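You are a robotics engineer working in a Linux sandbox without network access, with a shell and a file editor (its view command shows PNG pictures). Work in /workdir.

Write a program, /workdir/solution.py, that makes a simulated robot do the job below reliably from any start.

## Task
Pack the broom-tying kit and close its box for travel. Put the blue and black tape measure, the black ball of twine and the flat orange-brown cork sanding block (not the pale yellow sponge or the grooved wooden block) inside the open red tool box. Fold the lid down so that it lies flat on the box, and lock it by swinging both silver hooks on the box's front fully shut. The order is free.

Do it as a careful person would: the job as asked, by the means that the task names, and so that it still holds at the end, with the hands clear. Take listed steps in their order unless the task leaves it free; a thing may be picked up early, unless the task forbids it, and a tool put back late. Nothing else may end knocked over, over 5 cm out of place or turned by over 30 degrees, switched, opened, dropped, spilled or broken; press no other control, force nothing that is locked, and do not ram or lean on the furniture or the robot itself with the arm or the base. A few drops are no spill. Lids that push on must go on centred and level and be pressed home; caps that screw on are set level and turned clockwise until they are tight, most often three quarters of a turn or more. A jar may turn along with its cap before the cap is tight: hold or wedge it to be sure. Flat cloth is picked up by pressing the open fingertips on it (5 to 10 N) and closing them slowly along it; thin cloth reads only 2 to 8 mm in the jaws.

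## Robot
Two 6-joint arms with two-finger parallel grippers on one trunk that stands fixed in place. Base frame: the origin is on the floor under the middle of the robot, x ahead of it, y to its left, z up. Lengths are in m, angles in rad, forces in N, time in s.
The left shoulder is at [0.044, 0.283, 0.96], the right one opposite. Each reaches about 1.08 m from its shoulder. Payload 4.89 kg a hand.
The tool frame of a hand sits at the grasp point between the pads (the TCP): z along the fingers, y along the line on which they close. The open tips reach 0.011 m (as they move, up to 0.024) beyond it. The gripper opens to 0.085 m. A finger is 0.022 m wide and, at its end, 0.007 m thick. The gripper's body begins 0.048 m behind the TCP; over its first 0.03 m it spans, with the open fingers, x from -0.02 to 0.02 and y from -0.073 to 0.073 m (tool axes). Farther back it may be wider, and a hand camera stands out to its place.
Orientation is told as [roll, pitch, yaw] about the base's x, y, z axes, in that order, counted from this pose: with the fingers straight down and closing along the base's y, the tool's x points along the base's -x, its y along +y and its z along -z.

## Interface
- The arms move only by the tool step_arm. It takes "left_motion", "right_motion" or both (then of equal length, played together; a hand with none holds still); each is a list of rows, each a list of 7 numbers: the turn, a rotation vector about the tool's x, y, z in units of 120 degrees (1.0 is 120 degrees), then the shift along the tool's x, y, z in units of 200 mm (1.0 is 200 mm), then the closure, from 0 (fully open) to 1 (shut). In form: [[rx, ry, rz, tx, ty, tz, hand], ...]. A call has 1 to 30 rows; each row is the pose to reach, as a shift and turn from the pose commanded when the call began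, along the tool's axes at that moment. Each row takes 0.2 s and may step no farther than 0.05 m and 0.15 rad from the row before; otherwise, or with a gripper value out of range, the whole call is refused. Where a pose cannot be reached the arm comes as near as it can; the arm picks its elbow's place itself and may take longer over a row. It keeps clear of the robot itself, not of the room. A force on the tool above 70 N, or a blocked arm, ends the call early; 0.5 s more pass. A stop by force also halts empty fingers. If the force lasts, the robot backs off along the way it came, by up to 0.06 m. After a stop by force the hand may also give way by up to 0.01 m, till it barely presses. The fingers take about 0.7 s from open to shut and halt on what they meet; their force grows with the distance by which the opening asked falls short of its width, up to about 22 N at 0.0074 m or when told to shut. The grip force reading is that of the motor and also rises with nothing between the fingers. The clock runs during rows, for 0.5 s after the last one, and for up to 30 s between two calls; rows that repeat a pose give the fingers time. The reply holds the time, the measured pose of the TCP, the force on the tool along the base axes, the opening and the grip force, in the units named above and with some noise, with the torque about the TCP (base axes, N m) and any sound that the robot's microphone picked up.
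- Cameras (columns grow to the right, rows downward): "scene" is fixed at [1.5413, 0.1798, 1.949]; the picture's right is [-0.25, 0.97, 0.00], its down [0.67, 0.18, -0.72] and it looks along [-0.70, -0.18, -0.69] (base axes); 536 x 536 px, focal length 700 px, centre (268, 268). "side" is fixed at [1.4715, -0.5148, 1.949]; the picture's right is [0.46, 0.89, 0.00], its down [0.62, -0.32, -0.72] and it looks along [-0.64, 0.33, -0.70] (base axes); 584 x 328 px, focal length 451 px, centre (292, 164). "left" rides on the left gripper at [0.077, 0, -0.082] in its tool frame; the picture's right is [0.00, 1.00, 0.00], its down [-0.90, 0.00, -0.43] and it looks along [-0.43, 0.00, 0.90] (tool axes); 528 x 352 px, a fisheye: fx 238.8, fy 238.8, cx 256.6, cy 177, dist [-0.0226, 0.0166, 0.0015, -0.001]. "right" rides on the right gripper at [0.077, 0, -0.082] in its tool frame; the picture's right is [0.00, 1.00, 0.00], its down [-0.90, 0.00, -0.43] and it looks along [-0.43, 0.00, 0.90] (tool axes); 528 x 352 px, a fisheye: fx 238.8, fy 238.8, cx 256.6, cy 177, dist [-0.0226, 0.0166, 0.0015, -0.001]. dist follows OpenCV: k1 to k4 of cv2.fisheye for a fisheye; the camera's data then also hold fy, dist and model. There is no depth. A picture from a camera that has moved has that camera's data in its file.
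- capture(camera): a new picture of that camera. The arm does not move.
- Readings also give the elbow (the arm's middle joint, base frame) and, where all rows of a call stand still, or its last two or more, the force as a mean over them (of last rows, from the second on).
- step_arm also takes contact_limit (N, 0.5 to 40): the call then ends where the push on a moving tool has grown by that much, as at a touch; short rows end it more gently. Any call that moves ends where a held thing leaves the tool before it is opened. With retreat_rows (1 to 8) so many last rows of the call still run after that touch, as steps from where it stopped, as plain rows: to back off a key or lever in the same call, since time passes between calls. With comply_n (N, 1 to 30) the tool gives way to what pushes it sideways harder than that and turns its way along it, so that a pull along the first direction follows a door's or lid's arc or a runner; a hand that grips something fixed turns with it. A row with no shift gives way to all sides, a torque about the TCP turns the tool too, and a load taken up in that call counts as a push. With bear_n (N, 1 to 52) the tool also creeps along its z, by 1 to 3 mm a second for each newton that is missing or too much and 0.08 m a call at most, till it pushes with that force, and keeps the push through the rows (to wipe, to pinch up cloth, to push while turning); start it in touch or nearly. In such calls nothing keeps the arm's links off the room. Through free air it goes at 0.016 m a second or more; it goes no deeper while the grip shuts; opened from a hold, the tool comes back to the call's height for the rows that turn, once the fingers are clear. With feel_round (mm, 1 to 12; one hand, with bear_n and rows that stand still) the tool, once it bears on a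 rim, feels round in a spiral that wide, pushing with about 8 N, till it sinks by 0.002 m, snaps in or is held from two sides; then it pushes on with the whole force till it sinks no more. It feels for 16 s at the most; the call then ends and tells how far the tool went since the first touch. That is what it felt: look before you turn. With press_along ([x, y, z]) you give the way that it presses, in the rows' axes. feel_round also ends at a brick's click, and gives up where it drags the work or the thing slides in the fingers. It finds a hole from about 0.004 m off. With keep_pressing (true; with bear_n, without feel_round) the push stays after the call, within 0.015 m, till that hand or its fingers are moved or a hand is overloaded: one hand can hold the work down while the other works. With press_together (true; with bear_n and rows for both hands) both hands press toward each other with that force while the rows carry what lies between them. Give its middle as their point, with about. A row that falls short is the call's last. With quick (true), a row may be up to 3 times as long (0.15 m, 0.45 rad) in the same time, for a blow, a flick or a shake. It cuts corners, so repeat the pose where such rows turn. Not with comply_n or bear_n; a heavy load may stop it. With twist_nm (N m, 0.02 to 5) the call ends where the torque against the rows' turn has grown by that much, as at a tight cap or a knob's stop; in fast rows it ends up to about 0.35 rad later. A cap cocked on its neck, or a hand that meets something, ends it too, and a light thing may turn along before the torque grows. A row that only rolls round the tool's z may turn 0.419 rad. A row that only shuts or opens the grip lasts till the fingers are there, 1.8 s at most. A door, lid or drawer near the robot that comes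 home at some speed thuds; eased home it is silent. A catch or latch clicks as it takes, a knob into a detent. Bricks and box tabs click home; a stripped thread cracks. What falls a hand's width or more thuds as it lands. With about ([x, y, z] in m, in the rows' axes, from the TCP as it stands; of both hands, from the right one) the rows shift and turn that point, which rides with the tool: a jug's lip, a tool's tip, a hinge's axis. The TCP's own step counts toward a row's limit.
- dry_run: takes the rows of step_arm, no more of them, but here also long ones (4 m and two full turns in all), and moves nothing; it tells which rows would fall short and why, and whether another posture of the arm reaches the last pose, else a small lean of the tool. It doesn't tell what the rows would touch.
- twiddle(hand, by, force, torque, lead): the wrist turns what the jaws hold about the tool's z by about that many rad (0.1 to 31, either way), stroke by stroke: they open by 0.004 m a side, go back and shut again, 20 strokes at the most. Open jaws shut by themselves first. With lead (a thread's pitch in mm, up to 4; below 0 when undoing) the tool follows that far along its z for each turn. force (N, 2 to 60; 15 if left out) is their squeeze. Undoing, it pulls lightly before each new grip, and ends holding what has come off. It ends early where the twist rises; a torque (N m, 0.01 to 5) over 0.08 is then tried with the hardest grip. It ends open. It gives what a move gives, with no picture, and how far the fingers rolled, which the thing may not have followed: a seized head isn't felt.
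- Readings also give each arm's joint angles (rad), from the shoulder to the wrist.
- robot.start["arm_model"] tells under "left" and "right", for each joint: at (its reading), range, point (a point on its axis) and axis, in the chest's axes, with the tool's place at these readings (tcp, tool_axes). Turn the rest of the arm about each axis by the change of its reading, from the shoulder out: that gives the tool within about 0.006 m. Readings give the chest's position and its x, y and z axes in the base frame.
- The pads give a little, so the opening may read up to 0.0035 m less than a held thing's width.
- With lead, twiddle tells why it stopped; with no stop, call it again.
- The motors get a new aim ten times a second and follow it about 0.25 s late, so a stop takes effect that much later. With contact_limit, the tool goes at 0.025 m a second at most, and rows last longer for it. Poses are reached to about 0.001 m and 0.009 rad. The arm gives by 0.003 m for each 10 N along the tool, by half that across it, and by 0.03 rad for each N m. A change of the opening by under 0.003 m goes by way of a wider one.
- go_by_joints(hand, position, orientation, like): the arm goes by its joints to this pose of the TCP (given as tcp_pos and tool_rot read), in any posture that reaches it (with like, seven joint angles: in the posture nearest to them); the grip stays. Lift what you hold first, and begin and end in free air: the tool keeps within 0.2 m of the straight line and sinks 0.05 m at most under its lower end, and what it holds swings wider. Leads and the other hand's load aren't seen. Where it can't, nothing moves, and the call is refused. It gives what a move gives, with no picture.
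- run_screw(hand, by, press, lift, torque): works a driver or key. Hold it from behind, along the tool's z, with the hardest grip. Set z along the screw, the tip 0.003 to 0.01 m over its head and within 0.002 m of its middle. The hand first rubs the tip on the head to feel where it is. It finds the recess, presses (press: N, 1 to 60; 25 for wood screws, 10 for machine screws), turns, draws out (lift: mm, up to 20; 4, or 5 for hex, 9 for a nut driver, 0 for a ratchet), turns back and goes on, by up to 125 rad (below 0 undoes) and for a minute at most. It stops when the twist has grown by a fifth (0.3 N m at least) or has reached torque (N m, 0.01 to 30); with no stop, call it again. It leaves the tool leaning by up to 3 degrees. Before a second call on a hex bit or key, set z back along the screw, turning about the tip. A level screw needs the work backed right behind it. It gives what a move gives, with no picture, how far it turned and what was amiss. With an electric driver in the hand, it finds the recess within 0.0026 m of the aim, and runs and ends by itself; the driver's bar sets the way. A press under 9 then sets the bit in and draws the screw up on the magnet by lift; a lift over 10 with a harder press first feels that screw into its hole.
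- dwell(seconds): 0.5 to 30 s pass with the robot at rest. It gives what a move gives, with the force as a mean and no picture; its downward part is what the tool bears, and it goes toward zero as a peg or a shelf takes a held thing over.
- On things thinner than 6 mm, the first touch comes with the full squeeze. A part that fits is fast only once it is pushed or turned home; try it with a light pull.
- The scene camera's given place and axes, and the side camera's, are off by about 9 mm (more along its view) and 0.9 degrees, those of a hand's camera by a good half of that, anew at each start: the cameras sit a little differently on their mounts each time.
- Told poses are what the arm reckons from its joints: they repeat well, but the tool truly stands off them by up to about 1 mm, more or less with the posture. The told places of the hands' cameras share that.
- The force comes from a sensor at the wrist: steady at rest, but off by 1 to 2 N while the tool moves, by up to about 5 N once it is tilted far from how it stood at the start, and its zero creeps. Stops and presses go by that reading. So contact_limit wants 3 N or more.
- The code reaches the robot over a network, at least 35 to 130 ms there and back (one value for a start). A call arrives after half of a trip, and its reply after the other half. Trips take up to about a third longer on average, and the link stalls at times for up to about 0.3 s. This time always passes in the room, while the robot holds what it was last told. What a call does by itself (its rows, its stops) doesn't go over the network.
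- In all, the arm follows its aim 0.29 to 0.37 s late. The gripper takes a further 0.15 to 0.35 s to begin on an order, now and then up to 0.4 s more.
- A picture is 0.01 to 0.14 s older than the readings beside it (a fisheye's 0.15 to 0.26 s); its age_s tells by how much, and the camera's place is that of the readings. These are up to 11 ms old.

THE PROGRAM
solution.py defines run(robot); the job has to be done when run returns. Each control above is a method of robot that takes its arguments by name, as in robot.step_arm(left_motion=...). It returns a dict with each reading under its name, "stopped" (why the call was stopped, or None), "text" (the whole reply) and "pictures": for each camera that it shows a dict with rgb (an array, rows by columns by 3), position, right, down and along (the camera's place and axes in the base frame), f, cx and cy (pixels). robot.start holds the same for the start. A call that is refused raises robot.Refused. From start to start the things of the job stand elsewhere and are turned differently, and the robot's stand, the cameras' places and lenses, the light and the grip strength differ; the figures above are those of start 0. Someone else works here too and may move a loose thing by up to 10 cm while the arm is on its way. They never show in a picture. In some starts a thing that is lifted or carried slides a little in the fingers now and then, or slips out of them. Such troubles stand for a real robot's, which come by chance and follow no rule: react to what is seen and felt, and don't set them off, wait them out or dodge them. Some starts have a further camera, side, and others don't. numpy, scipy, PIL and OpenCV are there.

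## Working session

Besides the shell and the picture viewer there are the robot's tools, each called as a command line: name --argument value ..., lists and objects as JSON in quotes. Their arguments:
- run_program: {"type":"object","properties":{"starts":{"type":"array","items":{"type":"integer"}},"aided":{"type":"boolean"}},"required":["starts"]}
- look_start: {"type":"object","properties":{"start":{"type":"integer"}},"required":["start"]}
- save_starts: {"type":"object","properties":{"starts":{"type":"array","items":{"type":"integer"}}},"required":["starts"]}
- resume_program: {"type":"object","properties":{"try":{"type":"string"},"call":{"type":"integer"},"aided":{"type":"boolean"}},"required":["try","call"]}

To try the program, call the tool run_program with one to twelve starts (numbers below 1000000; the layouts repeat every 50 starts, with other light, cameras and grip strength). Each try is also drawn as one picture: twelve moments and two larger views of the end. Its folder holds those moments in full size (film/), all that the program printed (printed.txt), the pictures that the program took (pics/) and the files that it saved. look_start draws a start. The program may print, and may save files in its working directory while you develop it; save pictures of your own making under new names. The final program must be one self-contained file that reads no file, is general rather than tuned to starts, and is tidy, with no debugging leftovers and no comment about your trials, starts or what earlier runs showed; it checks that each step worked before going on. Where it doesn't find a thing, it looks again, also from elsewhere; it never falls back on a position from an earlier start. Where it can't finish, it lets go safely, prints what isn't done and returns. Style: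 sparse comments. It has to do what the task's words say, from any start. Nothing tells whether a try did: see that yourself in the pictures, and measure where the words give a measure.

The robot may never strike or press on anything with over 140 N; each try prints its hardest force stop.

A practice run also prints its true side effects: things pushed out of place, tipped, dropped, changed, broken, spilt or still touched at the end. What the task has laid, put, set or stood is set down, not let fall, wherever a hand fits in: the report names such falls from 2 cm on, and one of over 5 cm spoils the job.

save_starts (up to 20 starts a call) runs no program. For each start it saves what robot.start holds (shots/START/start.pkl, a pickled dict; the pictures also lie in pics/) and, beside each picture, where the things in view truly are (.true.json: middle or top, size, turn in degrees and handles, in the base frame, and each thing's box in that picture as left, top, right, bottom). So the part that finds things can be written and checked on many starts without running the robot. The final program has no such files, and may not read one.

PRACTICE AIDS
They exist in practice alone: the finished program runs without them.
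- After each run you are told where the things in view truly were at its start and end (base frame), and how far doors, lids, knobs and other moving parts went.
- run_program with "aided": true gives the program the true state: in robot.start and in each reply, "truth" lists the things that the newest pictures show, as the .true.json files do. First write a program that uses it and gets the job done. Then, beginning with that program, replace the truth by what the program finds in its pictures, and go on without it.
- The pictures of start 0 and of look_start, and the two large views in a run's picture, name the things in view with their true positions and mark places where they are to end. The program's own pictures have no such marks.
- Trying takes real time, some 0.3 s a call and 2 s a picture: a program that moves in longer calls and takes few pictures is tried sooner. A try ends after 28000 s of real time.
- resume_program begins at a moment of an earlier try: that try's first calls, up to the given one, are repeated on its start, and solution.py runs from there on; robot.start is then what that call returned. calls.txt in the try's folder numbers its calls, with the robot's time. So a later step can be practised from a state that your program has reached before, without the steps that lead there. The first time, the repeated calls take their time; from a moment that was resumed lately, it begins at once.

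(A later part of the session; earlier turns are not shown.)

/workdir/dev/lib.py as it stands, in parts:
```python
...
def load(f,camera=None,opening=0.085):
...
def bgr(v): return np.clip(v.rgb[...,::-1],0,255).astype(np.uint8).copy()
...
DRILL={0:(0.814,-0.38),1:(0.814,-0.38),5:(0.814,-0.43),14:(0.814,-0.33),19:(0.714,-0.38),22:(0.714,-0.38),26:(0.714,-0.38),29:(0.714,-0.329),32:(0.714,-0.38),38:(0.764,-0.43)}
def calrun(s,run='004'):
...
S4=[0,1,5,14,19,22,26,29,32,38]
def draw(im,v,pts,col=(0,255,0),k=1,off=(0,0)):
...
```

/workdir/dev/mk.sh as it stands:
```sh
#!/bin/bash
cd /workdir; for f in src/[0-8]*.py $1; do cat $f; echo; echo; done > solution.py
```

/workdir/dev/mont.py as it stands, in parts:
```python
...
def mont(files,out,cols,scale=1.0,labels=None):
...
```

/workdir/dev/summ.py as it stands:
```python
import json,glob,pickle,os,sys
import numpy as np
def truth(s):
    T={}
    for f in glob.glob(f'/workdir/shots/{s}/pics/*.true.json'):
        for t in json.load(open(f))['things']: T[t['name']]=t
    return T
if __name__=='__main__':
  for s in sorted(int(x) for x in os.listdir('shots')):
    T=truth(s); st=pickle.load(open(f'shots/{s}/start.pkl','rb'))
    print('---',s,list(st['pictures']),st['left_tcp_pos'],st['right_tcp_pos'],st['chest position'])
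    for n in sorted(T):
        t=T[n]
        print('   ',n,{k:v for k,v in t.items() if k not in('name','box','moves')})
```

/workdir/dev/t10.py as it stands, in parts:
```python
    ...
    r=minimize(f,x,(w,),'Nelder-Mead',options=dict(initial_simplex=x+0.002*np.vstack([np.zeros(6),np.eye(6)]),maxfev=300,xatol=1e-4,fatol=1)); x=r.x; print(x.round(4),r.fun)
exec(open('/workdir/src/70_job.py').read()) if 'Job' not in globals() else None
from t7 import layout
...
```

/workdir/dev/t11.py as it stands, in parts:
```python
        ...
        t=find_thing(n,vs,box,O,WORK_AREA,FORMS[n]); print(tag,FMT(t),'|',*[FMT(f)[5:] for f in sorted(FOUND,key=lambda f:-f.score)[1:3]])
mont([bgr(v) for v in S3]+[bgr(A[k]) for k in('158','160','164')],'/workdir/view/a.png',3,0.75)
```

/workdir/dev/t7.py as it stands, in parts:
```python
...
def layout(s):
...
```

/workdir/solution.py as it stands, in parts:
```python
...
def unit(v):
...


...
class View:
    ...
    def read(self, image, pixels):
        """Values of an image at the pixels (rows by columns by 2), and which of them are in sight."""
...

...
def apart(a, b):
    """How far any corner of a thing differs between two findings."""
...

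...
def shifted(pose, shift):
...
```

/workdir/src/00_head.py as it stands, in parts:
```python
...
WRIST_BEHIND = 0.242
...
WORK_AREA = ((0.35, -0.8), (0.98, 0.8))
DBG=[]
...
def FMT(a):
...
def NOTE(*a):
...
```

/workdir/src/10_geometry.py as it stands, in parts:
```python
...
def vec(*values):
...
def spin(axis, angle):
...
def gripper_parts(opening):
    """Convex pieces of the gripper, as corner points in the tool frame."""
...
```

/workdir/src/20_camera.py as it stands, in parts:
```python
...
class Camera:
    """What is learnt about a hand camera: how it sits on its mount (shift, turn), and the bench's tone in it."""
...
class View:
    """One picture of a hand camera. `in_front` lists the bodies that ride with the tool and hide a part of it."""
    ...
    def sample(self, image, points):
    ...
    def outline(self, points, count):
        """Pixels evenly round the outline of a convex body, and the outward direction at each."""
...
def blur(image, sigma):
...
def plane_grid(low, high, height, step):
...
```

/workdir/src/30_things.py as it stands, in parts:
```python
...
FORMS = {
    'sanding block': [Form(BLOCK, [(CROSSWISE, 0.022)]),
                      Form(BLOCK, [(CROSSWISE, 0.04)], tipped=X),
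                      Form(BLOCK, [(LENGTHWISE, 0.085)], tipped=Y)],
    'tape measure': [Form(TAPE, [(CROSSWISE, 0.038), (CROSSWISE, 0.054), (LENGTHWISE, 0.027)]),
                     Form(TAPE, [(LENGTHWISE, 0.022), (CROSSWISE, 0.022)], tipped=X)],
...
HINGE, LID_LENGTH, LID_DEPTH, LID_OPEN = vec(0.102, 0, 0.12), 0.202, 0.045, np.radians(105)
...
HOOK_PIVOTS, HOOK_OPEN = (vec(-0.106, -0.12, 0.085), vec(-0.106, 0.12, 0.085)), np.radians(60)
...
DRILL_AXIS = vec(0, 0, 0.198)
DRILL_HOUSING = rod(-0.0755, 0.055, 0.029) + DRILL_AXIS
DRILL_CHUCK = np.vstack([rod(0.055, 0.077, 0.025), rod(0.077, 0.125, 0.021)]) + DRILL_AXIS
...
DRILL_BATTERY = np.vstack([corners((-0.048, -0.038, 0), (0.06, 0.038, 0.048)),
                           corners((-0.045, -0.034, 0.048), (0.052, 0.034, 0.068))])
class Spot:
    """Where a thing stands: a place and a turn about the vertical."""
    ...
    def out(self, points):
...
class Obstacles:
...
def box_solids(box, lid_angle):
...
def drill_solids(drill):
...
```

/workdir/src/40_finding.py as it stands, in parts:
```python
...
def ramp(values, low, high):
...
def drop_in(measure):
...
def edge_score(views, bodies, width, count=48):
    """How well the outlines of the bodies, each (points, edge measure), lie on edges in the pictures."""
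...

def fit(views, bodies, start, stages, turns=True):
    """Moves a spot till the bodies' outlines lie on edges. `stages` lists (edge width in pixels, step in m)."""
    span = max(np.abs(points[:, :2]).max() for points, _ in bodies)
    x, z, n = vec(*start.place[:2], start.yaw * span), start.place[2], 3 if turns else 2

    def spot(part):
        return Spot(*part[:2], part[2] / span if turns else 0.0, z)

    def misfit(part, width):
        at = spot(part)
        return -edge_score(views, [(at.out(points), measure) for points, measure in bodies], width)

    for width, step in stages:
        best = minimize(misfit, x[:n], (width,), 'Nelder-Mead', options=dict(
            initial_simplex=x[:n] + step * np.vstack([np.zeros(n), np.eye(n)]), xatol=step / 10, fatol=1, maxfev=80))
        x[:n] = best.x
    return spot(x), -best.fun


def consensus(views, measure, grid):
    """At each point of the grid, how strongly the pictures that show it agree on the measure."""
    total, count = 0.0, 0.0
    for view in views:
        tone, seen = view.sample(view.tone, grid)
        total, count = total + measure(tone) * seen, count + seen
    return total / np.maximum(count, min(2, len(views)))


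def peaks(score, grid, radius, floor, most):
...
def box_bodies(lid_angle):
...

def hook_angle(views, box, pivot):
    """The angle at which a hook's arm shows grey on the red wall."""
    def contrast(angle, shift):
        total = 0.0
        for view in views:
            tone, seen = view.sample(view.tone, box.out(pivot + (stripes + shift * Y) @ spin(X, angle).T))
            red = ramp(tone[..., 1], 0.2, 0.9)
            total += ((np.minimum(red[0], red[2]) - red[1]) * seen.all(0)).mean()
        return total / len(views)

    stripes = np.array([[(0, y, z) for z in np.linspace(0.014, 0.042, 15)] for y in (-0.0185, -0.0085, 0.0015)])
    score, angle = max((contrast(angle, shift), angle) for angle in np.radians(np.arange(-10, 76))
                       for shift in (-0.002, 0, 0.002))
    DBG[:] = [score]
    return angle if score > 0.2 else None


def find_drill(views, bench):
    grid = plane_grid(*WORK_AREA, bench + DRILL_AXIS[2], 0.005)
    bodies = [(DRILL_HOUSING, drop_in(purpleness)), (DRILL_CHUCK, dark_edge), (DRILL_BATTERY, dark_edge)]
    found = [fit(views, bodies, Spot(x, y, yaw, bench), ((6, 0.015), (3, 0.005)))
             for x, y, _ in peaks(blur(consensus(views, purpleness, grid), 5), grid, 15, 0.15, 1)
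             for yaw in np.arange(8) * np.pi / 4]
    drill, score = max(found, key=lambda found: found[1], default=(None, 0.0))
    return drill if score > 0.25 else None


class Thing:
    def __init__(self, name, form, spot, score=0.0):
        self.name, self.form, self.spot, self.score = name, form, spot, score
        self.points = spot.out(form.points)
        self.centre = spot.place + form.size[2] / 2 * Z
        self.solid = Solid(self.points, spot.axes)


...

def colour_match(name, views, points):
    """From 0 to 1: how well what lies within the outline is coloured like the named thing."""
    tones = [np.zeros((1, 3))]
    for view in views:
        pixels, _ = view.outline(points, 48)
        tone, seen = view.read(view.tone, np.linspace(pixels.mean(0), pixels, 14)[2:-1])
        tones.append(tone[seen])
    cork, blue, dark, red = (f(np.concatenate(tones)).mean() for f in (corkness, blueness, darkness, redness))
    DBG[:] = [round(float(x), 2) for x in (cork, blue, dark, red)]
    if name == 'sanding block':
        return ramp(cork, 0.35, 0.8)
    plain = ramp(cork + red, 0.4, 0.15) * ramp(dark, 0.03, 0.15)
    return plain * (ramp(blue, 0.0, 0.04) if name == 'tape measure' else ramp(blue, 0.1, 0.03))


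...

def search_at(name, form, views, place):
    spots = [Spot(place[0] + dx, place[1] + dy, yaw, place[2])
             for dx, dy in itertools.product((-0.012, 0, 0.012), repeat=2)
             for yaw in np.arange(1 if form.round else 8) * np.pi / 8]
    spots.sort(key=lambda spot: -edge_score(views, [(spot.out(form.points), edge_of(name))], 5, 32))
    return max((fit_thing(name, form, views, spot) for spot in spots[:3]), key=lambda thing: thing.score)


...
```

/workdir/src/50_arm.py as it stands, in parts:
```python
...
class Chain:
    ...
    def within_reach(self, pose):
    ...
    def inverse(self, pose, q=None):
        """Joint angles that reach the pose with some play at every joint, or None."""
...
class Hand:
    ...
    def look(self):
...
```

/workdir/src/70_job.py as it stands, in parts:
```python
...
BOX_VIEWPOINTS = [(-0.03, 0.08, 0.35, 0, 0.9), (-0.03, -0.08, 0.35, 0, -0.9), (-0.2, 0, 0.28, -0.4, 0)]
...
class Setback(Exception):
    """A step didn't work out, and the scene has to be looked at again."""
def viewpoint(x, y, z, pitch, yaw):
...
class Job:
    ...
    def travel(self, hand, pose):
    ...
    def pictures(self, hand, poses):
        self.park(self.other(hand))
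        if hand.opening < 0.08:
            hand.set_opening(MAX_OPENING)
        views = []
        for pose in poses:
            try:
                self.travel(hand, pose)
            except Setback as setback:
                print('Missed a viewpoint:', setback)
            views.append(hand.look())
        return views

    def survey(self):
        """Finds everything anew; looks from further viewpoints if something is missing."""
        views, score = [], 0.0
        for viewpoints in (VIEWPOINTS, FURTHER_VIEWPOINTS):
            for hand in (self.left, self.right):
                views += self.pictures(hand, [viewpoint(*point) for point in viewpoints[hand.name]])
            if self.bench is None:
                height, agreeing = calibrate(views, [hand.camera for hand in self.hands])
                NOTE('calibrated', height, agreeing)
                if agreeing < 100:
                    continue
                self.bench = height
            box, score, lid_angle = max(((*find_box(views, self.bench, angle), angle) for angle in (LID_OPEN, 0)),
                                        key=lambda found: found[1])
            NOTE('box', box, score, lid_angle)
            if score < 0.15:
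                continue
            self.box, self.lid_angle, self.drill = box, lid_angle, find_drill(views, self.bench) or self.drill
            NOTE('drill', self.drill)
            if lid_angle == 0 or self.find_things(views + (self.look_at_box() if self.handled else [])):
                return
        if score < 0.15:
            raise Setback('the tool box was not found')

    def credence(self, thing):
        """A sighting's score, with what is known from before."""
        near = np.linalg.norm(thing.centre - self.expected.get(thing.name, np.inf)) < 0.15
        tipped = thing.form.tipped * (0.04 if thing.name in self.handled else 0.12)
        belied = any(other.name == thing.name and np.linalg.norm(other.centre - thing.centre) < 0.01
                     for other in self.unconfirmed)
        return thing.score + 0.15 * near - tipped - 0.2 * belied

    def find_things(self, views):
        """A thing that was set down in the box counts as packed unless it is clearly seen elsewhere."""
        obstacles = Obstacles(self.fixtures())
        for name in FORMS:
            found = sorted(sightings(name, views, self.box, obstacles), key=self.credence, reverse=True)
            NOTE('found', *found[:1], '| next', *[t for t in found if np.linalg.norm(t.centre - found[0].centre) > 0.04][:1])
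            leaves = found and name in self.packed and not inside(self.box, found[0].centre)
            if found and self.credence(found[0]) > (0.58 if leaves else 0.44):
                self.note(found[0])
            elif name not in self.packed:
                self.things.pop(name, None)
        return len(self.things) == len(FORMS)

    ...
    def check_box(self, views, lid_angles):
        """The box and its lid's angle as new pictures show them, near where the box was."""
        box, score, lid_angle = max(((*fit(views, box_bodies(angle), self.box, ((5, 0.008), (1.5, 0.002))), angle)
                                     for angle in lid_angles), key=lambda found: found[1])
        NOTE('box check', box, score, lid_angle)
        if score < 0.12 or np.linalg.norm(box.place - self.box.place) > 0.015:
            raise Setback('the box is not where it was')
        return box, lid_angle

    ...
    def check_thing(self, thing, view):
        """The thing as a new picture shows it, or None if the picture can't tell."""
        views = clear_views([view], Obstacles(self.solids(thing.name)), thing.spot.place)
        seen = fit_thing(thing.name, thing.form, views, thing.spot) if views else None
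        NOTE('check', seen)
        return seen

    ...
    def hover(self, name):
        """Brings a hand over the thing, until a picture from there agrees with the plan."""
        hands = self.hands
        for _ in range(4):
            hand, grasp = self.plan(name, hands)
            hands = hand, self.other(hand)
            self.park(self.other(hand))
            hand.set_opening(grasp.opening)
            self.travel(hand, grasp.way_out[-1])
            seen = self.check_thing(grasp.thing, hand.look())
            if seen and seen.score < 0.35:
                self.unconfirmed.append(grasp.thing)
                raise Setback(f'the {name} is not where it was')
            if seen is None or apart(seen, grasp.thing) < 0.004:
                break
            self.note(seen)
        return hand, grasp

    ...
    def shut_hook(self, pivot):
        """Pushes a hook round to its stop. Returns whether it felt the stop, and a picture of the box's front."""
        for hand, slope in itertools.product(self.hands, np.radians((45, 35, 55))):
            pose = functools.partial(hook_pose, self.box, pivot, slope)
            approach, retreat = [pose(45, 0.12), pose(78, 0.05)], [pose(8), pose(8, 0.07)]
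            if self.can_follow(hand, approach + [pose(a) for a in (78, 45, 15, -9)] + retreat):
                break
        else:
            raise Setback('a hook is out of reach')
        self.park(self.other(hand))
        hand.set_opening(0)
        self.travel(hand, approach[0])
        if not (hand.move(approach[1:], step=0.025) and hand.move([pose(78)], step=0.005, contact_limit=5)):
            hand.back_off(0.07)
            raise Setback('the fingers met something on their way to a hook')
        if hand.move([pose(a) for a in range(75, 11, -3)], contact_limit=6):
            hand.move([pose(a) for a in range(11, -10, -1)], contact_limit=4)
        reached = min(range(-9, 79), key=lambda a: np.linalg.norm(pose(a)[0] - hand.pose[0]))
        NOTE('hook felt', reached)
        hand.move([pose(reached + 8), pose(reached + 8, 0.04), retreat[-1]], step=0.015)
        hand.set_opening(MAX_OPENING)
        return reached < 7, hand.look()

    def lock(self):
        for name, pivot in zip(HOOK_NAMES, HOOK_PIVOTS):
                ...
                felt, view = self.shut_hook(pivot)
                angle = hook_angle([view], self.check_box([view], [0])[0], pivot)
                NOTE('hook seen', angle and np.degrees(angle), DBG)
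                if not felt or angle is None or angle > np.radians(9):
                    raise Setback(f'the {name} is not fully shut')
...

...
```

```bash
cd /workdir; export OMP_NUM_THREADS=1 OPENBLAS_NUM_THREADS=1; cat > dev/t14.py <<'E'
from lib import *
from t7 import layout
np.set_printoptions(precision=2,suppress=True,linewidth=200)
hands,box,drill,things=layout(4)
O=Obstacles(box_solids(box,LID_OPEN)+drill_solids(drill)); hand=hands[1]
print(hand.chain.low,hand.chain.high)
for pt in BOX_VIEWPOINTS:
    pl,ax=viewpoint(*pt); p=box.out(pl),box.axes@ax
    q=hand.chain.inverse(p); print(p[0],q,hand.chain.within_reach(p),np.linalg.norm(p[0] - WRIST_BEHIND * p[1][:, 2] - hand.chain.points[0]))
E
python3 dev/t14.py
```

```text
[-2.87 -1.56  0.3  -1.05  0.3  -2.95] [2.87 1.85 2.76 4.66 2.84 2.95]
[0.72 0.18 1.21] [0.16 0.54 0.7  1.24 1.57 1.06] True 0.8574179902474638
[0.72 0.02 1.21] None False 0.9151861067564344
[0.55 0.1  1.14] [0.41 0.02 1.7  2.09 1.73 0.38] True 0.6490545511615354
```

```bash
cd /workdir; export OMP_NUM_THREADS=1 OPENBLAS_NUM_THREADS=1; python3 - <<'E'
p='src/70_job.py'; s=open(p).read()
s=s.replace('''        for pose in poses:
            try:
                self.travel(hand, pose)
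''','''        for pose in poses:
            while not hand.chain.within_reach(shifted(pose, 0.015 * X)):
                pose = shifted(pose, 0.01 * unit((hand.chain.points[0] - pose[0]) * (1, 1, 0)))
            try:
                self.travel(hand, pose)
''')
open(p,'w').write(s)
E
python3 dev/t13.py 4 0; dev/mk.sh; python3 -c "import ast;ast.parse(open('solution.py').read())"
cat > dev/tr.sh <<'E'
#!/bin/bash
# notes and stops of runs
for d in "$@"; do echo "== $d"; grep -v "^# look" $d/trace.txt | grep -E "^#|stopped|heard|left the|leaves|reach" | sed -e 's/: the force on the tool changed.*/ TOUCH/' -e "s/{'contact_limit': /L/" | cut -c1-${W:-170}; done
E
chmod +x dev/tr.sh
```

```text
4 (0.7500,0.1000,0.0) [(119, 32, np.float64(0.51)), (90, 0, np.float64(0.66))] 0.9
0 (0.7500,0.1500,0.0) [(119, 30, np.float64(0.55)), (89, 0, np.float64(0.67))] 0.8
```

run_program --starts '[2,21]'

```text
start 2: the program ran to its end; ended at 1391 s after 519 calls; force stops 0; side effects: none; picture: runs/009_start2/film.png
truly, at the start (base frame, m): tape measure middle [0.677, -0.236, 0.893], turned 12.0 degrees; tool box middle [0.702, 0.1, 0.922], turned -90.0 degrees; ball of twine middle [0.496, -0.525, 0.895], turned -124.0 degrees; sanding block middle [0.518, -0.133, 0.875], turned -9.0 degrees; tool box lid middle [0.864, 0.1, 1.07], turned to 105.0 degrees (shut 0.0, open 105.0); left tool box latch middle [0.592, 0.192, 0.955], turned to 60.0 degrees (shut 0.0, open 60.0); right tool box latch middle [0.592, -0.048, 0.955], turned to 60.0 degrees (shut 0.0, open 60.0)
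truly, at the end (base frame, m): tape measure middle [0.678, -0.237, 0.893], turned 12.0 degrees; tool box middle [0.702, 0.1, 0.922], turned -90.0 degrees; ball of twine middle [0.496, -0.525, 0.895], turned -124.0 degrees; sanding block middle [0.7, 0.199, 0.879], turned 91.0 degrees; tool box lid middle [0.864, 0.1, 1.07], turned to 105.0 degrees (shut 0.0, open 105.0); left tool box latch middle [0.592, 0.192, 0.955], turned to 60.0 degrees (shut 0.0, open 60.0); right tool box latch middle [0.592, -0.048, 0.955], turned to 60.0 degrees (shut 0.0, open 60.0)
truly, parts that move: tool box lid turns from 0 (shut) to 105 (open) degrees: 105 at the start, 105 to 105 on the way, 105 at the end; left tool box latch turns from 0 (shut) to 60 (open) degrees: 60 at the start, 60 to 60 on the way, 60 at the end; right tool box latch turns from 0 (shut) to 60 (open) degrees: 60 at the start, 60 to 60 on the way, 60 at the end; drill direction switch slides from -5 (shut) to 5 (open) mm: 5 at the start, 5 to 5 on the way, 5 at the end; drill trigger slides from 0 (shut) to 8 (open) mm: -0 at the start, -0 to -0 on the way, -0 at the end; drill chuck turns from 0 (shut) to 360 (open) degrees: 0 at the start, 0 to 0 on the way, 0 at the end; drill battery release latch turns from 0 (shut) to 14 (open) degrees: -0 at the start, -0 to -0 on the way, -0 at the end; broom head bristles turns from 0 (shut) to 28 (open) degrees: 0.1 at the start, 0.1 to 0.1 on the way, 0.1 at the end
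Setback: the tape measure is not where it was
Setback: the tape measure is not where it was
Setback: the tape measure is not where it was
Setback: the tape measure is not where it was
Setback: the tape measure is not where it was
Setback: the tape measure is not where it was
Setback: the tape measure is not where it was
Setback: the tape measure is not where it was
Setback: the tape measure is not where it was
Setback: the tape measure is not where it was
Setback: the tape measure is not where it was
Setback: the box is not where it was
Not done: the tape measure is not in the box; the ball of twine is not in the box; the lid is not down; the right hook is not shut; the left hook is not shut

start 21: the program ran to its end; ended at 520 s after 178 calls; force stops 0; side effects: none; picture: runs/009_start21/film.png
truly, at the start (base frame, m): tape measure middle [0.587, -0.193, 0.893], turned 171.0 degrees; tool box middle [0.702, 0.1, 0.922], turned -90.0 degrees; ball of twine middle [0.524, -0.559, 0.895], turned -119.0 degrees; sanding block middle [0.535, -0.027, 0.875], turned 82.0 degrees; tool box lid middle [0.864, 0.1, 1.07], turned to 105.0 degrees (shut 0.0, open 105.0); left tool box latch middle [0.592, 0.192, 0.955], turned to 60.0 degrees (shut 0.0, open 60.0); right tool box latch middle [0.592, -0.048, 0.955], turned to 60.0 degrees (shut 0.0, open 60.0)
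truly, at the end (base frame, m): tape measure middle [0.699, 0.08, 0.897], turned -90.0 degrees; tool box middle [0.702, 0.1, 0.922], turned -90.0 degrees; ball of twine middle [0.699, -0.02, 0.899], turned 120.0 degrees; sanding block middle [0.699, 0.201, 0.879], turned 91.0 degrees; tool box lid middle [0.699, 0.1, 1.017], turned to -0.0 degrees (shut 0.0, open 105.0); left tool box latch middle [0.592, 0.215, 0.974], turned to 0.0 degrees (shut 0.0, open 60.0); right tool box latch middle [0.592, -0.025, 0.974], turned to 0.0 degrees (shut 0.0, open 60.0)
truly, parts that move: tool box lid turns from 0 (shut) to 105 (open) degrees: 105 at the start, -0 to 105 on the way, -0 at the end; left tool box latch turns from 0 (shut) to 60 (open) degrees: 60 at the start, -0 to 60 on the way, 0 at the end; right tool box latch turns from 0 (shut) to 60 (open) degrees: 60 at the start, 0 to 60 on the way, 0 at the end; drill direction switch slides from -5 (shut) to 5 (open) mm: 5 at the start, 5 to 5 on the way, 5 at the end; drill trigger slides from 0 (shut) to 8 (open) mm: -0 at the start, -0 to -0 on the way, -0 at the end; drill chuck turns from 0 (shut) to 360 (open) degrees: 0 at the start, 0 to 0 on the way, 0 at the end; drill battery release latch turns from 0 (shut) to 14 (open) degrees: -0 at the start, -0 to -0 on the way, -0 at the end; broom head bristles turns from 0 (shut) to 28 (open) degrees: 0.1 at the start, 0.1 to 0.1 on the way, 0.1 at the end
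Setback: the right hook is not fully shut
Done: packed, closed and locked.
```

```bash
cd /workdir; ls runs | tail -3; dev/tr.sh runs/009_start2 | head -60; echo ...; dev/tr.sh runs/009_start2 | tail -12; dev/tr.sh runs/009_start21
```

```text
008_start1
009_start2
009_start21
== runs/009_start2
# calibrated 0.8606 1456
# box (0.6996,0.0995,0.3) 0.3406 1.833
# drill (0.7660,-0.4282,83.1)
# found sand/f0 (0.5185,-0.1332,170.8) s=0.76 | next sand/f0 (0.7575,0.5323,93.2) s=0.26
# found tape/f0 (0.6786,-0.2365,11.5) s=0.75 | next tape/f0 (0.5000,0.3193,88.1) s=0.00
# found ball/f0 (0.4967,-0.5252,0.0) s=0.73 | next ball/f0 (0.8765,0.6571,0.0) s=0.38
# plan sanding block right 0.1922 0.062 0.085 -14 0.04032
# check sand/f0 (0.5190,-0.1331,170.6) s=0.70
# box check (0.7013,0.1002,-0.2) 0.2845 1.833
    122.2 r [0.6994, 0.1989, 0.8899] [0.002, -0.246, 1.581] F [0.6, 0.1, 0.7] w 0.062 43.2 L3.5} stopped in row 19 (right hand) TOUCH
# set down [0.0003, -0.0006, -0.0003]
# check sand/f0 (0.7009,0.1982,-89.3) s=0.72
# plan tape measure right 0.1591 0.032 0.056 0 0.04807
# check tape/f0 (0.6798,-0.2369,12.6) s=0.31
# SETBACK the tape measure is not where it was
# box (0.6996,0.0997,0.3) 0.3487 1.833
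# drill (0.7662,-0.4282,82.7)
# box check (0.6993,0.0992,0.2) 0.3311 1.833
# found sand/f0 (0.6989,0.1984,90.7) s=0.72 | next sand/f2 (0.6922,0.2145,65.2) s=0.20
# found tape/f0 (0.6785,-0.2365,11.5) s=0.75 | next
# found ball/f0 (0.4969,-0.5253,0.0) s=0.73 | next ball/f0 (0.8726,0.6568,0.0) s=0.39
# plan tape measure right 0.1511 0.032 0.056 0 0.04913
# check tape/f0 (0.6801,-0.2366,13.6) s=0.33
# SETBACK the tape measure is not where it was
# box (0.6998,0.0995,0.3) 0.3447 1.833
# drill (0.7664,-0.4286,83.5)
# box check (0.6993,0.0993,0.1) 0.3419 1.833
# found sand/f0 (0.6989,0.1984,90.7) s=0.72 | next sand/f2 (0.6912,0.2121,73.5) s=0.21
# found tape/f0 (0.6786,-0.2365,12.4) s=0.75 | next
# found ball/f0 (0.4971,-0.5252,0.0) s=0.74 | next ball/f0 (0.8733,0.6579,0.0) s=0.40
# plan tape measure right 0.1517 0.032 0.056 0 0.04659
# check tape/f0 (0.6799,-0.2368,13.6) s=0.34
# SETBACK the tape measure is not where it was
# box (0.6999,0.0997,0.2) 0.3473 1.833
# drill (0.7665,-0.4286,83.4)
# box check (0.6994,0.0993,0.1) 0.338 1.833
# found sand/f0 (0.6991,0.1982,90.8) s=0.72 | next sand/f2 (0.6825,0.2068,6.0) s=0.30
# found tape/f0 (0.6786,-0.2366,11.9) s=0.76 | next
# found ball/f0 (0.4968,-0.5253,0.0) s=0.74 | next ball/f0 (0.8766,0.6569,0.0) s=0.40
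# plan tape measure right 0.1617 0.032 0.056 0 0.04765
# check tape/f0 (0.6765,-0.2373,13.9) s=0.23
# SETBACK the tape measure is not where it was
# box (0.7000,0.0996,0.3) 0.3505 1.833
# drill (0.7669,-0.4298,82.5)
# box check (0.6990,0.0992,0.2) 0.3394 1.833
# found sand/f0 (0.6990,0.1986,90.9) s=0.72 | next sand/f2 (0.6933,0.2135,67.5) s=0.20
# found tape/f0 (0.6787,-0.2366,12.2) s=0.76 | next
# found ball/f0 (0.4968,-0.5253,0.0) s=0.73 | next ball/f0 (0.8765,0.6569,0.0) s=0.40
# plan tape measure right 0.148 0.032 0.056 0 0.04953
# check tape/f0 (0.6801,-0.2369,13.2) s=0.35
# SETBACK the tape measure is not where it was
# box (0.6999,0.0996,0.3) 0.3475 1.833
# drill (0.7666,-0.4288,83.7)
# box check (0.6995,0.0994,0.2) 0.3456 1.833
# found sand/f0 (0.6990,0.1986,91.0) s=0.72 | next sand/f2 (0.6827,0.2062,6.2) s=0.30
# found tape/f0 (0.6787,-0.2365,12.6) s=0.76 | next
# found ball/f0 (0.4970,-0.5255,0.0) s=0.73 | next ball/f0 (0.8762,0.6569,0.0) s=0.39
# plan tape measure right 0.1538 0.032 0.056 0 0.04617
# check tape/f0 (0.6766,-0.2368,14.2) s=0.25
...
# check tape/f0 (0.6768,-0.2374,14.2) s=0.28
# SETBACK the tape measure is not where it was
# box (0.6998,0.0997,0.3) 0.3431 1.833
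# drill (0.7670,-0.4286,83.8)
# box check (0.6990,0.0992,0.2) 0.337 1.833
# found sand/f0 (0.6991,0.1984,90.7) s=0.72 | next sand/f2 (0.6823,0.2054,6.9) s=0.30
# found tape/f0 (0.6788,-0.2364,12.0) s=0.75 | next
# found ball/f0 (0.4971,-0.5252,0.0) s=0.73 | next ball/f0 (0.8751,0.6564,0.0) s=0.40
# plan tape measure right 0.1521 0.032 0.056 0 0.04694
# check tape/f0 (0.6805,-0.2366,13.1) s=0.36
# box check (0.7034,0.1184,-0.4) 0.2572 1.833
# SETBACK the box is not where it was
== runs/009_start21
# calibrated 0.8607 1314
# box (0.7000,0.0990,0.0) 0.3271 1.833
# drill (0.7642,-0.4198,257.1)
# found sand/f0 (0.5351,-0.0274,82.1) s=0.75 | next sand/f0 (0.7596,0.5299,91.6) s=0.29
# found tape/f0 (0.5869,-0.1927,170.6) s=0.70 | next
# found ball/f0 (0.5230,-0.5580,0.0) s=0.71 | next ball/f0 (0.4184,0.1832,0.0) s=0.23
# plan sanding block left 4.831 0.062 0.085 42 0.00242
# check sand/f0 (0.5363,-0.0294,82.1) s=0.70
# box check (0.7036,0.0961,0.3) 0.2915 1.833
    132.0 l [0.6997, 0.1743, 0.8915] [-0.005, 0.737, -1.576] F [-1.1, 0.3, 3.5] w 0.0627 39.5 L3.5} stopped in row 17 (left hand) TOUCH
# set down [-0.0002, -0.0007, 0.0007]
# check sand/f0 (0.7008,0.1990,-268.4) s=0.72
# plan tape measure right 0.166 0.032 0.056 0 0.0251
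# check tape/f0 (0.5880,-0.1917,172.3) s=0.69
# box check (0.7016,0.1042,-0.6) 0.23 1.833
    185.2 r [0.6995, 0.0788, 0.9024] [-0.002, 0.0, 1.571] F [0.1, 0.0, -2.4] w 0.032 40.0 L3.5} stopped in row 19 (right hand) TOUCH
# set down [-0.0005, -0.0002, -0.0003]
# check tape/f0 (0.6997,0.0833,-90.1) s=0.43
# plan ball of twine right 0.1023 0.07519 0.085 0 0.1272
# check ball/f0 (0.5226,-0.5589,0.0) s=0.63
# box check (0.6990,0.1019,0.7) 0.219 1.833
    236.0 r [0.6999, -0.0214, 0.8997] [0.002, 0.004, -1.566] F [0.1, 0.6, -0.2] w 0.0723 40.0 L3.5} stopped in row 19 (right hand) TOUCH
# set down [-0.0001, -0.0004, 0.001]
# check ball/f0 (0.6987,-0.0212,0.0) s=0.70
# box check (0.7010,0.0980,0.1) 0.2956 1.833
# found sand/f0 (0.7012,0.1998,91.3) s=0.68 | next sand/f2 (0.6973,0.2140,111.0) s=0.34
# found tape/f0 (0.7018,0.0794,89.2) s=0.66 | next
# found ball/f0 (0.7005,-0.0214,0.0) s=0.69 | next ball/f0 (0.4209,0.0668,0.0) s=0.32
    300.7 l [0.6131, 0.0979, 1.0215] [-0.956, -0.002, 1.576] F [-4.1, -2.5, -1.1] w 0.0851 0.0   heard: thud
# box check (0.7003,0.0984,0.1) 0.3114 0
    356.6 r [0.5684, -0.0453, 1.0108] [0.065, -0.784, -0.049] F [-1.7, 1.0, -0.1] w 0.0 31.2 L4} stopped in row 11 (right hand) TOUCH
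# hook felt 4
# box check (0.6972,0.1002,-0.6) 0.3154 0
# hook seen 10 [np.float32(0.6469962)]
# SETBACK the right hook is not fully shut
# box (0.7000,0.0985,-0.1) 0.3491 0
# drill (0.7662,-0.4277,84.5)
# box check (0.7003,0.0986,0.0) 0.3133 0
    482.0 r [0.568, -0.0451, 1.0115] [0.058, -0.776, -0.049] F [-1.8, 0.1, -0.7] w 0.0 32.5 L4} stopped in row 11 (right hand) TOUCH
# hook felt 4
# box check (0.6974,0.0999,-0.7) 0.3194 0
# hook seen 8 [np.float32(0.6418573)]
    505.0 r [0.5679, 0.1947, 1.0109] [0.068, -0.784, -0.054] F [-1.7, 0.7, -0.3] w 0.0 31.9 L4} stopped in row 11 (right hand) TOUCH
# hook felt 4
# box check (0.6982,0.0996,0.7) 0.3286 0
# hook seen 1 [np.float32(0.6932879)]
```

```bash
cd /workdir; export OMP_NUM_THREADS=1 OPENBLAS_NUM_THREADS=1; cat >> dev/lib.py <<'E'
def looks(run):
    """views of a run as the program saw them"""
    d=f'/workdir/runs/{run}' if os.path.exists(f'/workdir/runs/{run}') else glob.glob(f'/workdir/runs/{run}*')[0]
    L=pickle.load(open(d+'/looks.pkl','rb')); fs=[f for f in sorted(glob.glob(d+'/pics/*.png'),key=lambda f:int(os.path.basename(f).split('_')[0])) if not os.path.basename(f).startswith('000_')]
    C={h:Camera() for h in('left','right')}
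    for n,o,l,m,t in L: C[n].mount,C[n].neutral=m,t
    class Lazy:
        def __init__(s): s.c={}; s.L=L; s.fs=fs
        def __len__(s): return len(L)
        def __getitem__(s,i):
            if isinstance(i,slice): return [s[k] for k in range(*i.indices(len(L)))]
            i%=len(L)
            if i not in s.c:
                n,o,l,_,_=L[i]; f=fs[i]; assert f.endswith(n+'.png'),(f,n)
                p=json.load(open(f.replace('.png','.json'))); p['rgb']=cv2.imread(f)[...,::-1].copy()
                s.c[i]=View(p,C[n],gripper_parts(o)+([] if l is None else [l])); s.c[i].file=f
            return s.c[i]
    return Lazy()
def notes(run):
    """(index of the last look, text) for each note"""
    d=f'/workdir/runs/{run}'; out=[]; k=-1
    for l in open(d+'/trace.txt'):
        if l.startswith('# look'): k=int(l.split()[2])
        elif l.startswith('#'): out.append((k,l[2:].strip()))
    return out
def spot_in(text,z=0.8606):
    import re
    x,y,a=map(float,re.search(r'\(([-\d.]+),([-\d.]+),([-\d.]+)\)',text).groups()); return Spot(x,y,np.radians(a),z)
E
cat > dev/t15.py <<'E'
from lib import *
V=looks('009_start2'); N=notes('009_start2'); print(len(V),len(V.fs))
ks=[(k,t) for k,t in N if t.startswith('check tape')]
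ims=[]
for k,t in (ks[0],ks[3]):
    th=Thing('tape measure',FORMS['tape measure'][0],spot_in(t)); colour_match(th.name,[V[k]],th.points)
    print(k,t,DBG,edge_score([V[k]],[(th.points,dark_edge)],2))
    im=bgr(V[k]); draw(im,V[k],th.points); ims.append(im)
k,t=[(k,t) for k,t in N if t.startswith('box check')][-1]; im=bgr(V[k]); im[V[k].free==0]//=2
for b,c in ((spot_in(t),(0,255,255)),(Spot(0.6995,0.0995,0,0.8606),(0,255,0))):
    print(k,[round(float(edge_score([V[k]],[(b.out(p),m) for p,m in box_bodies(LID_OPEN)],w)),3) for w in (1.5,3,5)])
    for p,_ in box_bodies(LID_OPEN): draw(im,V[k],b.out(p),c)
ims.append(im)
V=looks('009_start21'); N=notes('009_start21')
for (k,t),(_,u) in zip(N,N[1:]):
    if u.startswith('hook seen'):
        im=bgr(V[k]); draw(im,V[k],spot_in(t).out(box_bodies(0)[0][0])); ims.append(im)
mont(ims,'/workdir/view/a.png',3,1)
E
python3 dev/t15.py
```

```text
169 169
13 check tape/f0 (0.6798,-0.2369,12.6) s=0.31 [0.0, 0.02, 0.52, 0.0] 0.672482753145522
55 check tape/f0 (0.6765,-0.2373,13.9) s=0.23 [0.0, 0.01, 0.35, 0.0] 0.6777004573656165
168 [0.257, 0.355, 0.28]
168 [0.136, 0.209, 0.221]
```

View /workdir/view/a.png

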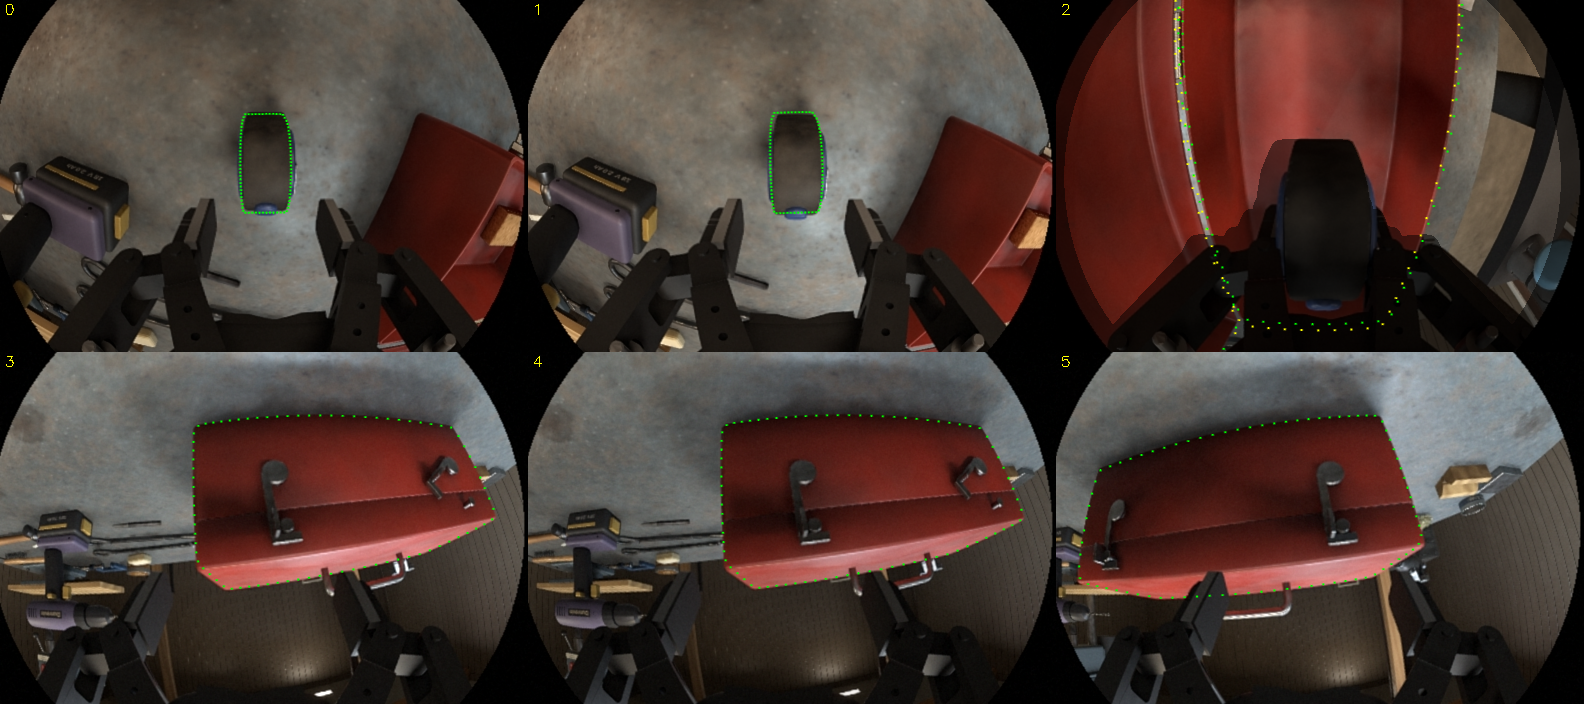

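```bash
cd /workdir; export OMP_NUM_THREADS=1 OPENBLAS_NUM_THREADS=1; python3 - <<'E'
p='src/40_finding.py'; s=open(p).read()
old=s[s.index('def hook_angle('):s.index('def find_drill(')]
new='''def hook_angle(view, box, pivot):
    """The angle at which the edges of a hook's arm show best on the red wall, or None."""
    edges = [(-0.0125, z, -1) for z in np.linspace(0, 0.042, 22)] + [(-0.0045, z, 1) for z in np.linspace(0.014, 0.042, 14)]
    angles, shifts = np.radians(np.arange(-15, 76)), np.arange(-0.005, 0.0051, 0.0005)
    red = []
    for offset in (0.0012, -0.0012):
        points = np.array([[(0, y + outward * offset + shift, z) for y, z, outward in edges] for shift in shifts])
        swung = np.vstack([points @ spin(X, angle).T for angle in angles])
        tone, seen = view.sample(view.tone, box.out(pivot + swung))
        red.append(np.where(seen, ramp(tone[..., 1], 0.1, 1.0), 0))
    contrast = (red[0] - red[1]).mean(1).reshape(len(angles), -1).max(1)
    DBG[:] = [contrast.max()]
    return angles[contrast.argmax()] if contrast.max() > 0.1 else None


'''
s=s.replace(old,new)
open(p,'w').write(s)
E
cat > dev/t15.py <<'E'
from lib import *
V=looks('009_start21'); N=notes('009_start21')
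for (k,t),(_,u) in zip(N,N[1:]):
    if u.startswith('hook seen'):
        for b in (spot_in(t),Spot(0.70,0.098,0,0.8606),Spot(0.702,0.102,0,0.8606)):
            print(k,[(None if (a:=hook_angle(V[k],b,p)) is None else round(np.degrees(a)),round(float(DBG[0]),2)) for p in HOOK_PIVOTS])
vs=V[:10]; bench=0.8607
grid = plane_grid(*WORK_AREA, bench + DRILL_AXIS[2], 0.005)
bodies = [(DRILL_HOUSING, drop_in(purpleness)), (DRILL_CHUCK, dark_edge), (DRILL_BATTERY, dark_edge)]
for x, y, _ in peaks(blur(consensus(vs, purpleness, grid), 5), grid, 15, 0.15, 1):
    print(x,y)
    for yaw in np.arange(8) * np.pi / 4:
        sp,sc=fit(vs, bodies, Spot(x, y, yaw, bench), ((6, 0.015), (3, 0.005))); print(round(np.degrees(yaw)),FMT(sp),round(sc,3),[round(float(edge_score(vs,[(sp.out(p),m)],3)),2) for p,m in bodies])
sp=Spot(0.7662,-0.4277,np.radians(84),bench); print(edge_score(vs,[(sp.out(p),m) for p,m in bodies],3),[round(float(edge_score(vs,[(sp.out(p),m)],3)),2) for p,m in bodies])
E
python3 dev/t15.py
```

```text
25 [(0, 0.52), (58, 0.33)]
25 [(-1, 0.51), (57, 0.33)]
25 [(0, 0.5), (58, 0.32)]
39 [(1, 0.52), (60, 0.34)]
39 [(1, 0.52), (59, 0.35)]
39 [(0, 0.51), (58, 0.34)]
40 [(-5, 0.26), (-1, 0.55)]
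40 [(-5, 0.27), (0, 0.54)]
40 [(1, 0.24), (0, 0.53)]
0.7550000000000003 -0.46499999999999975
0 (0.7513,-0.4194,2.5) 0.191 [0.09, 0.09, 0.27]
45 (0.7430,-0.4390,54.6) 0.227 [0.12, 0.06, 0.34]
90 (0.7496,-0.4363,106.7) 0.337 [0.31, 0.21, 0.41]
135 (0.7822,-0.4818,160.2) 0.299 [0.28, 0.41, 0.24]
180 (0.7854,-0.4481,170.4) 0.259 [0.07, 0.38, 0.27]
225 (0.7458,-0.4461,222.2) 0.204 [0.11, 0.07, 0.32]
270 (0.7642,-0.4197,257.1) 0.34 [0.28, 0.06, 0.49]
315 (0.7581,-0.4320,318.4) 0.226 [0.07, 0.08, 0.32]
0.4484305894079287 [0.58, 0.24, 0.48]
```

```bash
cd /workdir; export OMP_NUM_THREADS=1 OPENBLAS_NUM_THREADS=1; python3 - <<'E'
p='src/40_finding.py'; s=open(p).read()
old=s[s.index('def find_drill('):s.index('class Thing:')]
new='''def find_drill(views, bench):
    grid = plane_grid(*WORK_AREA, bench + DRILL_AXIS[2], 0.005)
    bodies = [(DRILL_HOUSING, drop_in(purpleness)), (DRILL_CHUCK, dark_edge), (DRILL_BATTERY, dark_edge)]
    spots = [Spot(x + dx, y + dy, yaw, bench)
             for x, y, _ in peaks(blur(consensus(views, purpleness, grid), 5), grid, 15, 0.15, 1)
             for dx, dy in itertools.product(np.linspace(-0.04, 0.04, 5), repeat=2) for yaw in np.arange(16) * np.pi / 8]
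    spots.sort(key=lambda spot: -edge_score(views, placed(spot, bodies), 7, 24))
    drill, score = max((fit(views, bodies, spot, ((6, 0.012), (3, 0.005))) for spot in spots[:8]),
                       key=lambda found: found[1], default=(None, 0.0))
    DBG[:] = [score]
    return drill if score > 0.25 else None


'''
s=s.replace(old,new)
old=s[s.index('def fit(views'):s.index('def consensus(')]
new='''def placed(spot, bodies):
    return [(spot.out(points), measure) for points, measure in bodies]


def fit(views, bodies, start, stages, turns=True, pull=0.0):
    """Moves a spot till the bodies' outlines lie on edges. `stages` lists (edge width in pixels, step in m);
    `pull` holds it near the start where the pictures leave it free."""
    span = max(np.abs(points[:, :2]).max() for points, _ in bodies)
    x, z, n = vec(*start.place[:2], start.yaw * span), start.place[2], 3 if turns else 2

    def spot(part):
        return Spot(*part[:2], part[2] / span if turns else 0.0, z)

    def misfit(part, width):
        return pull * ((part[:2] - start.place[:2]) ** 2).sum() - edge_score(views, placed(spot(part), bodies), width)

    for width, step in stages:
        best = minimize(misfit, x[:n], (width,), 'Nelder-Mead', options=dict(
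            initial_simplex=x[:n] + step * np.vstack([np.zeros(n), np.eye(n)]), xatol=step / 10, fatol=1, maxfev=80))
        x[:n] = best.x
    return spot(x), -best.fun


'''
s=s.replace(old,new)
old=s[s.index('def colour_match('):s.index('def search_at(')]
new='''def colour_match(name, views, points, known):
    """From 0 to 1: how well what lies within the outline is coloured like the named thing.
    Blue tells the tape from the ball, but needn't show on a thing that is known already."""
    tones = [np.zeros((1, 3))]
    for view in views:
        pixels, _ = view.outline(points, 48)
        tone, seen = view.read(view.tone, np.linspace(pixels.mean(0), pixels, 14)[2:-1])
        tones.append(tone[seen])
    cork, blue, dark, red = (f(np.concatenate(tones)).mean() for f in (corkness, blueness, darkness, redness))
    DBG[:] = [round(float(x), 2) for x in (cork, blue, dark, red)]
    if name == 'sanding block':
        return ramp(cork, 0.35, 0.8)
    plain = ramp(cork + red, 0.4, 0.15) * ramp(dark, 0.03, 0.15)
    return plain * (1 if known else ramp(blue, 0.0, 0.04) if name == 'tape measure' else ramp(blue, 0.1, 0.03))


def edge_of(name):
    return cork_edge if name == 'sanding block' else dark_edge


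def fit_thing(name, form, views, start, known=False):
    spot, score = fit(views, [(form.points, edge_of(name))], start, ((4, 0.008), (2, 0.003)), not form.round)
    return Thing(name, form, spot, score * colour_match(name, views, spot.out(form.points), known))


'''
s=s.replace(old,new)
open(p,'w').write(s)
p='src/70_job.py'; s=open(p).read()
s=s.replace("fit_thing(thing.name, thing.form, views, thing.spot) if views","fit_thing(thing.name, thing.form, views, thing.spot, known=True) if views")
s=s.replace('''        box, score, lid_angle = max(((*fit(views, box_bodies(angle), self.box, ((5, 0.008), (1.5, 0.002))), angle)
                                     for angle in lid_angles), key=lambda found: found[1])''','''        box, score, lid_angle = max(((*fit(views, box_bodies(angle), self.box, ((5, 0.008), (1.5, 0.002)), pull=200), angle)
                                     for angle in lid_angles), key=lambda found: found[1])''')
s=s.replace("hook_angle([view], self","hook_angle(view, self")
s=s.replace("if not felt or angle is None or angle > np.radians(9):","if not felt or angle is None or angle > np.radians(5):")
s=s.replace("return reached < 7, hand.look()","return reached < 10, hand.look()")
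s=s.replace("NOTE('drill', self.drill)","NOTE('drill', self.drill, DBG)")
open(p,'w').write(s)
E
cat > dev/t15.py <<'E'
from lib import *
if sys.argv[1]=='a':
  for r in ('009_start21','009_start2'):
    V=looks(r); t=time.time(); print(r,FMT(find_drill(V[:10],0.8607)),DBG,time.time()-t)
  print(*map(FMT,fit([V[168]],box_bodies(LID_OPEN),Spot(0.6995,0.0995,0,0.8606),((5, 0.008), (1.5, 0.002)),pull=200)))
  S=S4[:4]
else: S=S4[4:]
for s in S:
    h,V=calrun(s); print(s,DRILL[s],FMT(find_drill(V['left'][1:6]+V['right'][1:6],h)),DBG,flush=True)
E
python3 dev/t15.py a > /tmp/a.txt & python3 dev/t15.py b; wait; cat /tmp/a.txt
```

```text
19 (0.714, -0.38) (0.7157,-0.3806,82.2) [np.float64(0.47660652275214044)]
22 (0.714, -0.38) (0.7173,-0.3816,82.3) [np.float64(0.4423701000333281)]
26 (0.714, -0.38) (0.7137,-0.3814,81.9) [np.float64(0.4543830842499206)]
29 (0.714, -0.329) (0.7164,-0.3298,83.4) [np.float64(0.47626434239882776)]
32 (0.714, -0.38) (0.7152,-0.3783,81.9) [np.float64(0.4591102844108142)]
38 (0.764, -0.43) (0.7642,-0.4292,81.8) [np.float64(0.4621968258335739)]
009_start21 (0.7644,-0.4276,82.4) [np.float64(0.45296822384990393)] 6.20882511138916
009_start2 (0.7662,-0.4288,83.4) [np.float64(0.46593420393249)] 6.90573525428772
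(0.7036,0.1008,-0.5) 0.2458
0 (0.814, -0.38) (0.8136,-0.3794,81.5) [np.float64(0.4919553135534698)]
1 (0.814, -0.38) (0.8142,-0.3820,79.5) [np.float64(0.48944451450522425)]
5 (0.814, -0.43) (0.8173,-0.4332,81.9) [np.float64(0.41570257093941926)]
14 (0.814, -0.33) (0.8149,-0.3299,81.5) [np.float64(0.44349537029132974)]
```

```bash
cd /workdir; python3 - <<'E'
p='src/70_job.py'; s=open(p).read()
old=s[s.index('    def credence('):s.index('    def find_things(')]
new='''    def belied(self, thing):
        return any(other.name == thing.name and np.linalg.norm(other.centre - thing.centre) < 0.006
                   for other in self.unconfirmed)

    def credence(self, thing):
        """A sighting's score, with what is known from before."""
        near = np.linalg.norm(thing.centre - self.expected.get(thing.name, np.inf)) < 0.15
        tipped = thing.form.tipped * (0.04 if thing.name in self.handled else 0.12)
        return thing.score - tipped + (-0.15 if self.belied(thing) else 0.15 * near)

'''
s=s.replace(old,new)
s=s.replace('''            if seen and seen.score < 0.35:
                self.unconfirmed.append(grasp.thing)
                raise Setback(f'the {name} is not where it was')
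            if seen is None or apart(seen, grasp.thing) < 0.004:
                break
''','''            if seen and seen.score < 0.4 and not self.belied(grasp.thing):
                self.unconfirmed.append(grasp.thing)
                raise Setback(f'the {name} is not where it was')
            if seen is None or seen.score < 0.4 or apart(seen, grasp.thing) < 0.004:
                break
''')
open(p,'w').write(s)
E
dev/mk.sh; stat -c '%y %n' runs/009_start2/pics/0{06,08}_left.png runs/009_start2/{solution.py,film.png} runs/009_start21/{solution.py,film.png}
```

```text
1970-01-01 00:00:00.000000000 +0000 runs/009_start2/pics/006_left.png
1970-01-01 00:00:00.000000000 +0000 runs/009_start2/pics/008_left.png
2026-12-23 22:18:29.017935670 +0000 runs/009_start2/solution.py
1970-01-01 00:00:00.000000000 +0000 runs/009_start2/film.png
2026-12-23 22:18:29.229111152 +0000 runs/009_start21/solution.py
1970-01-01 00:00:00.000000000 +0000 runs/009_start21/film.png
```

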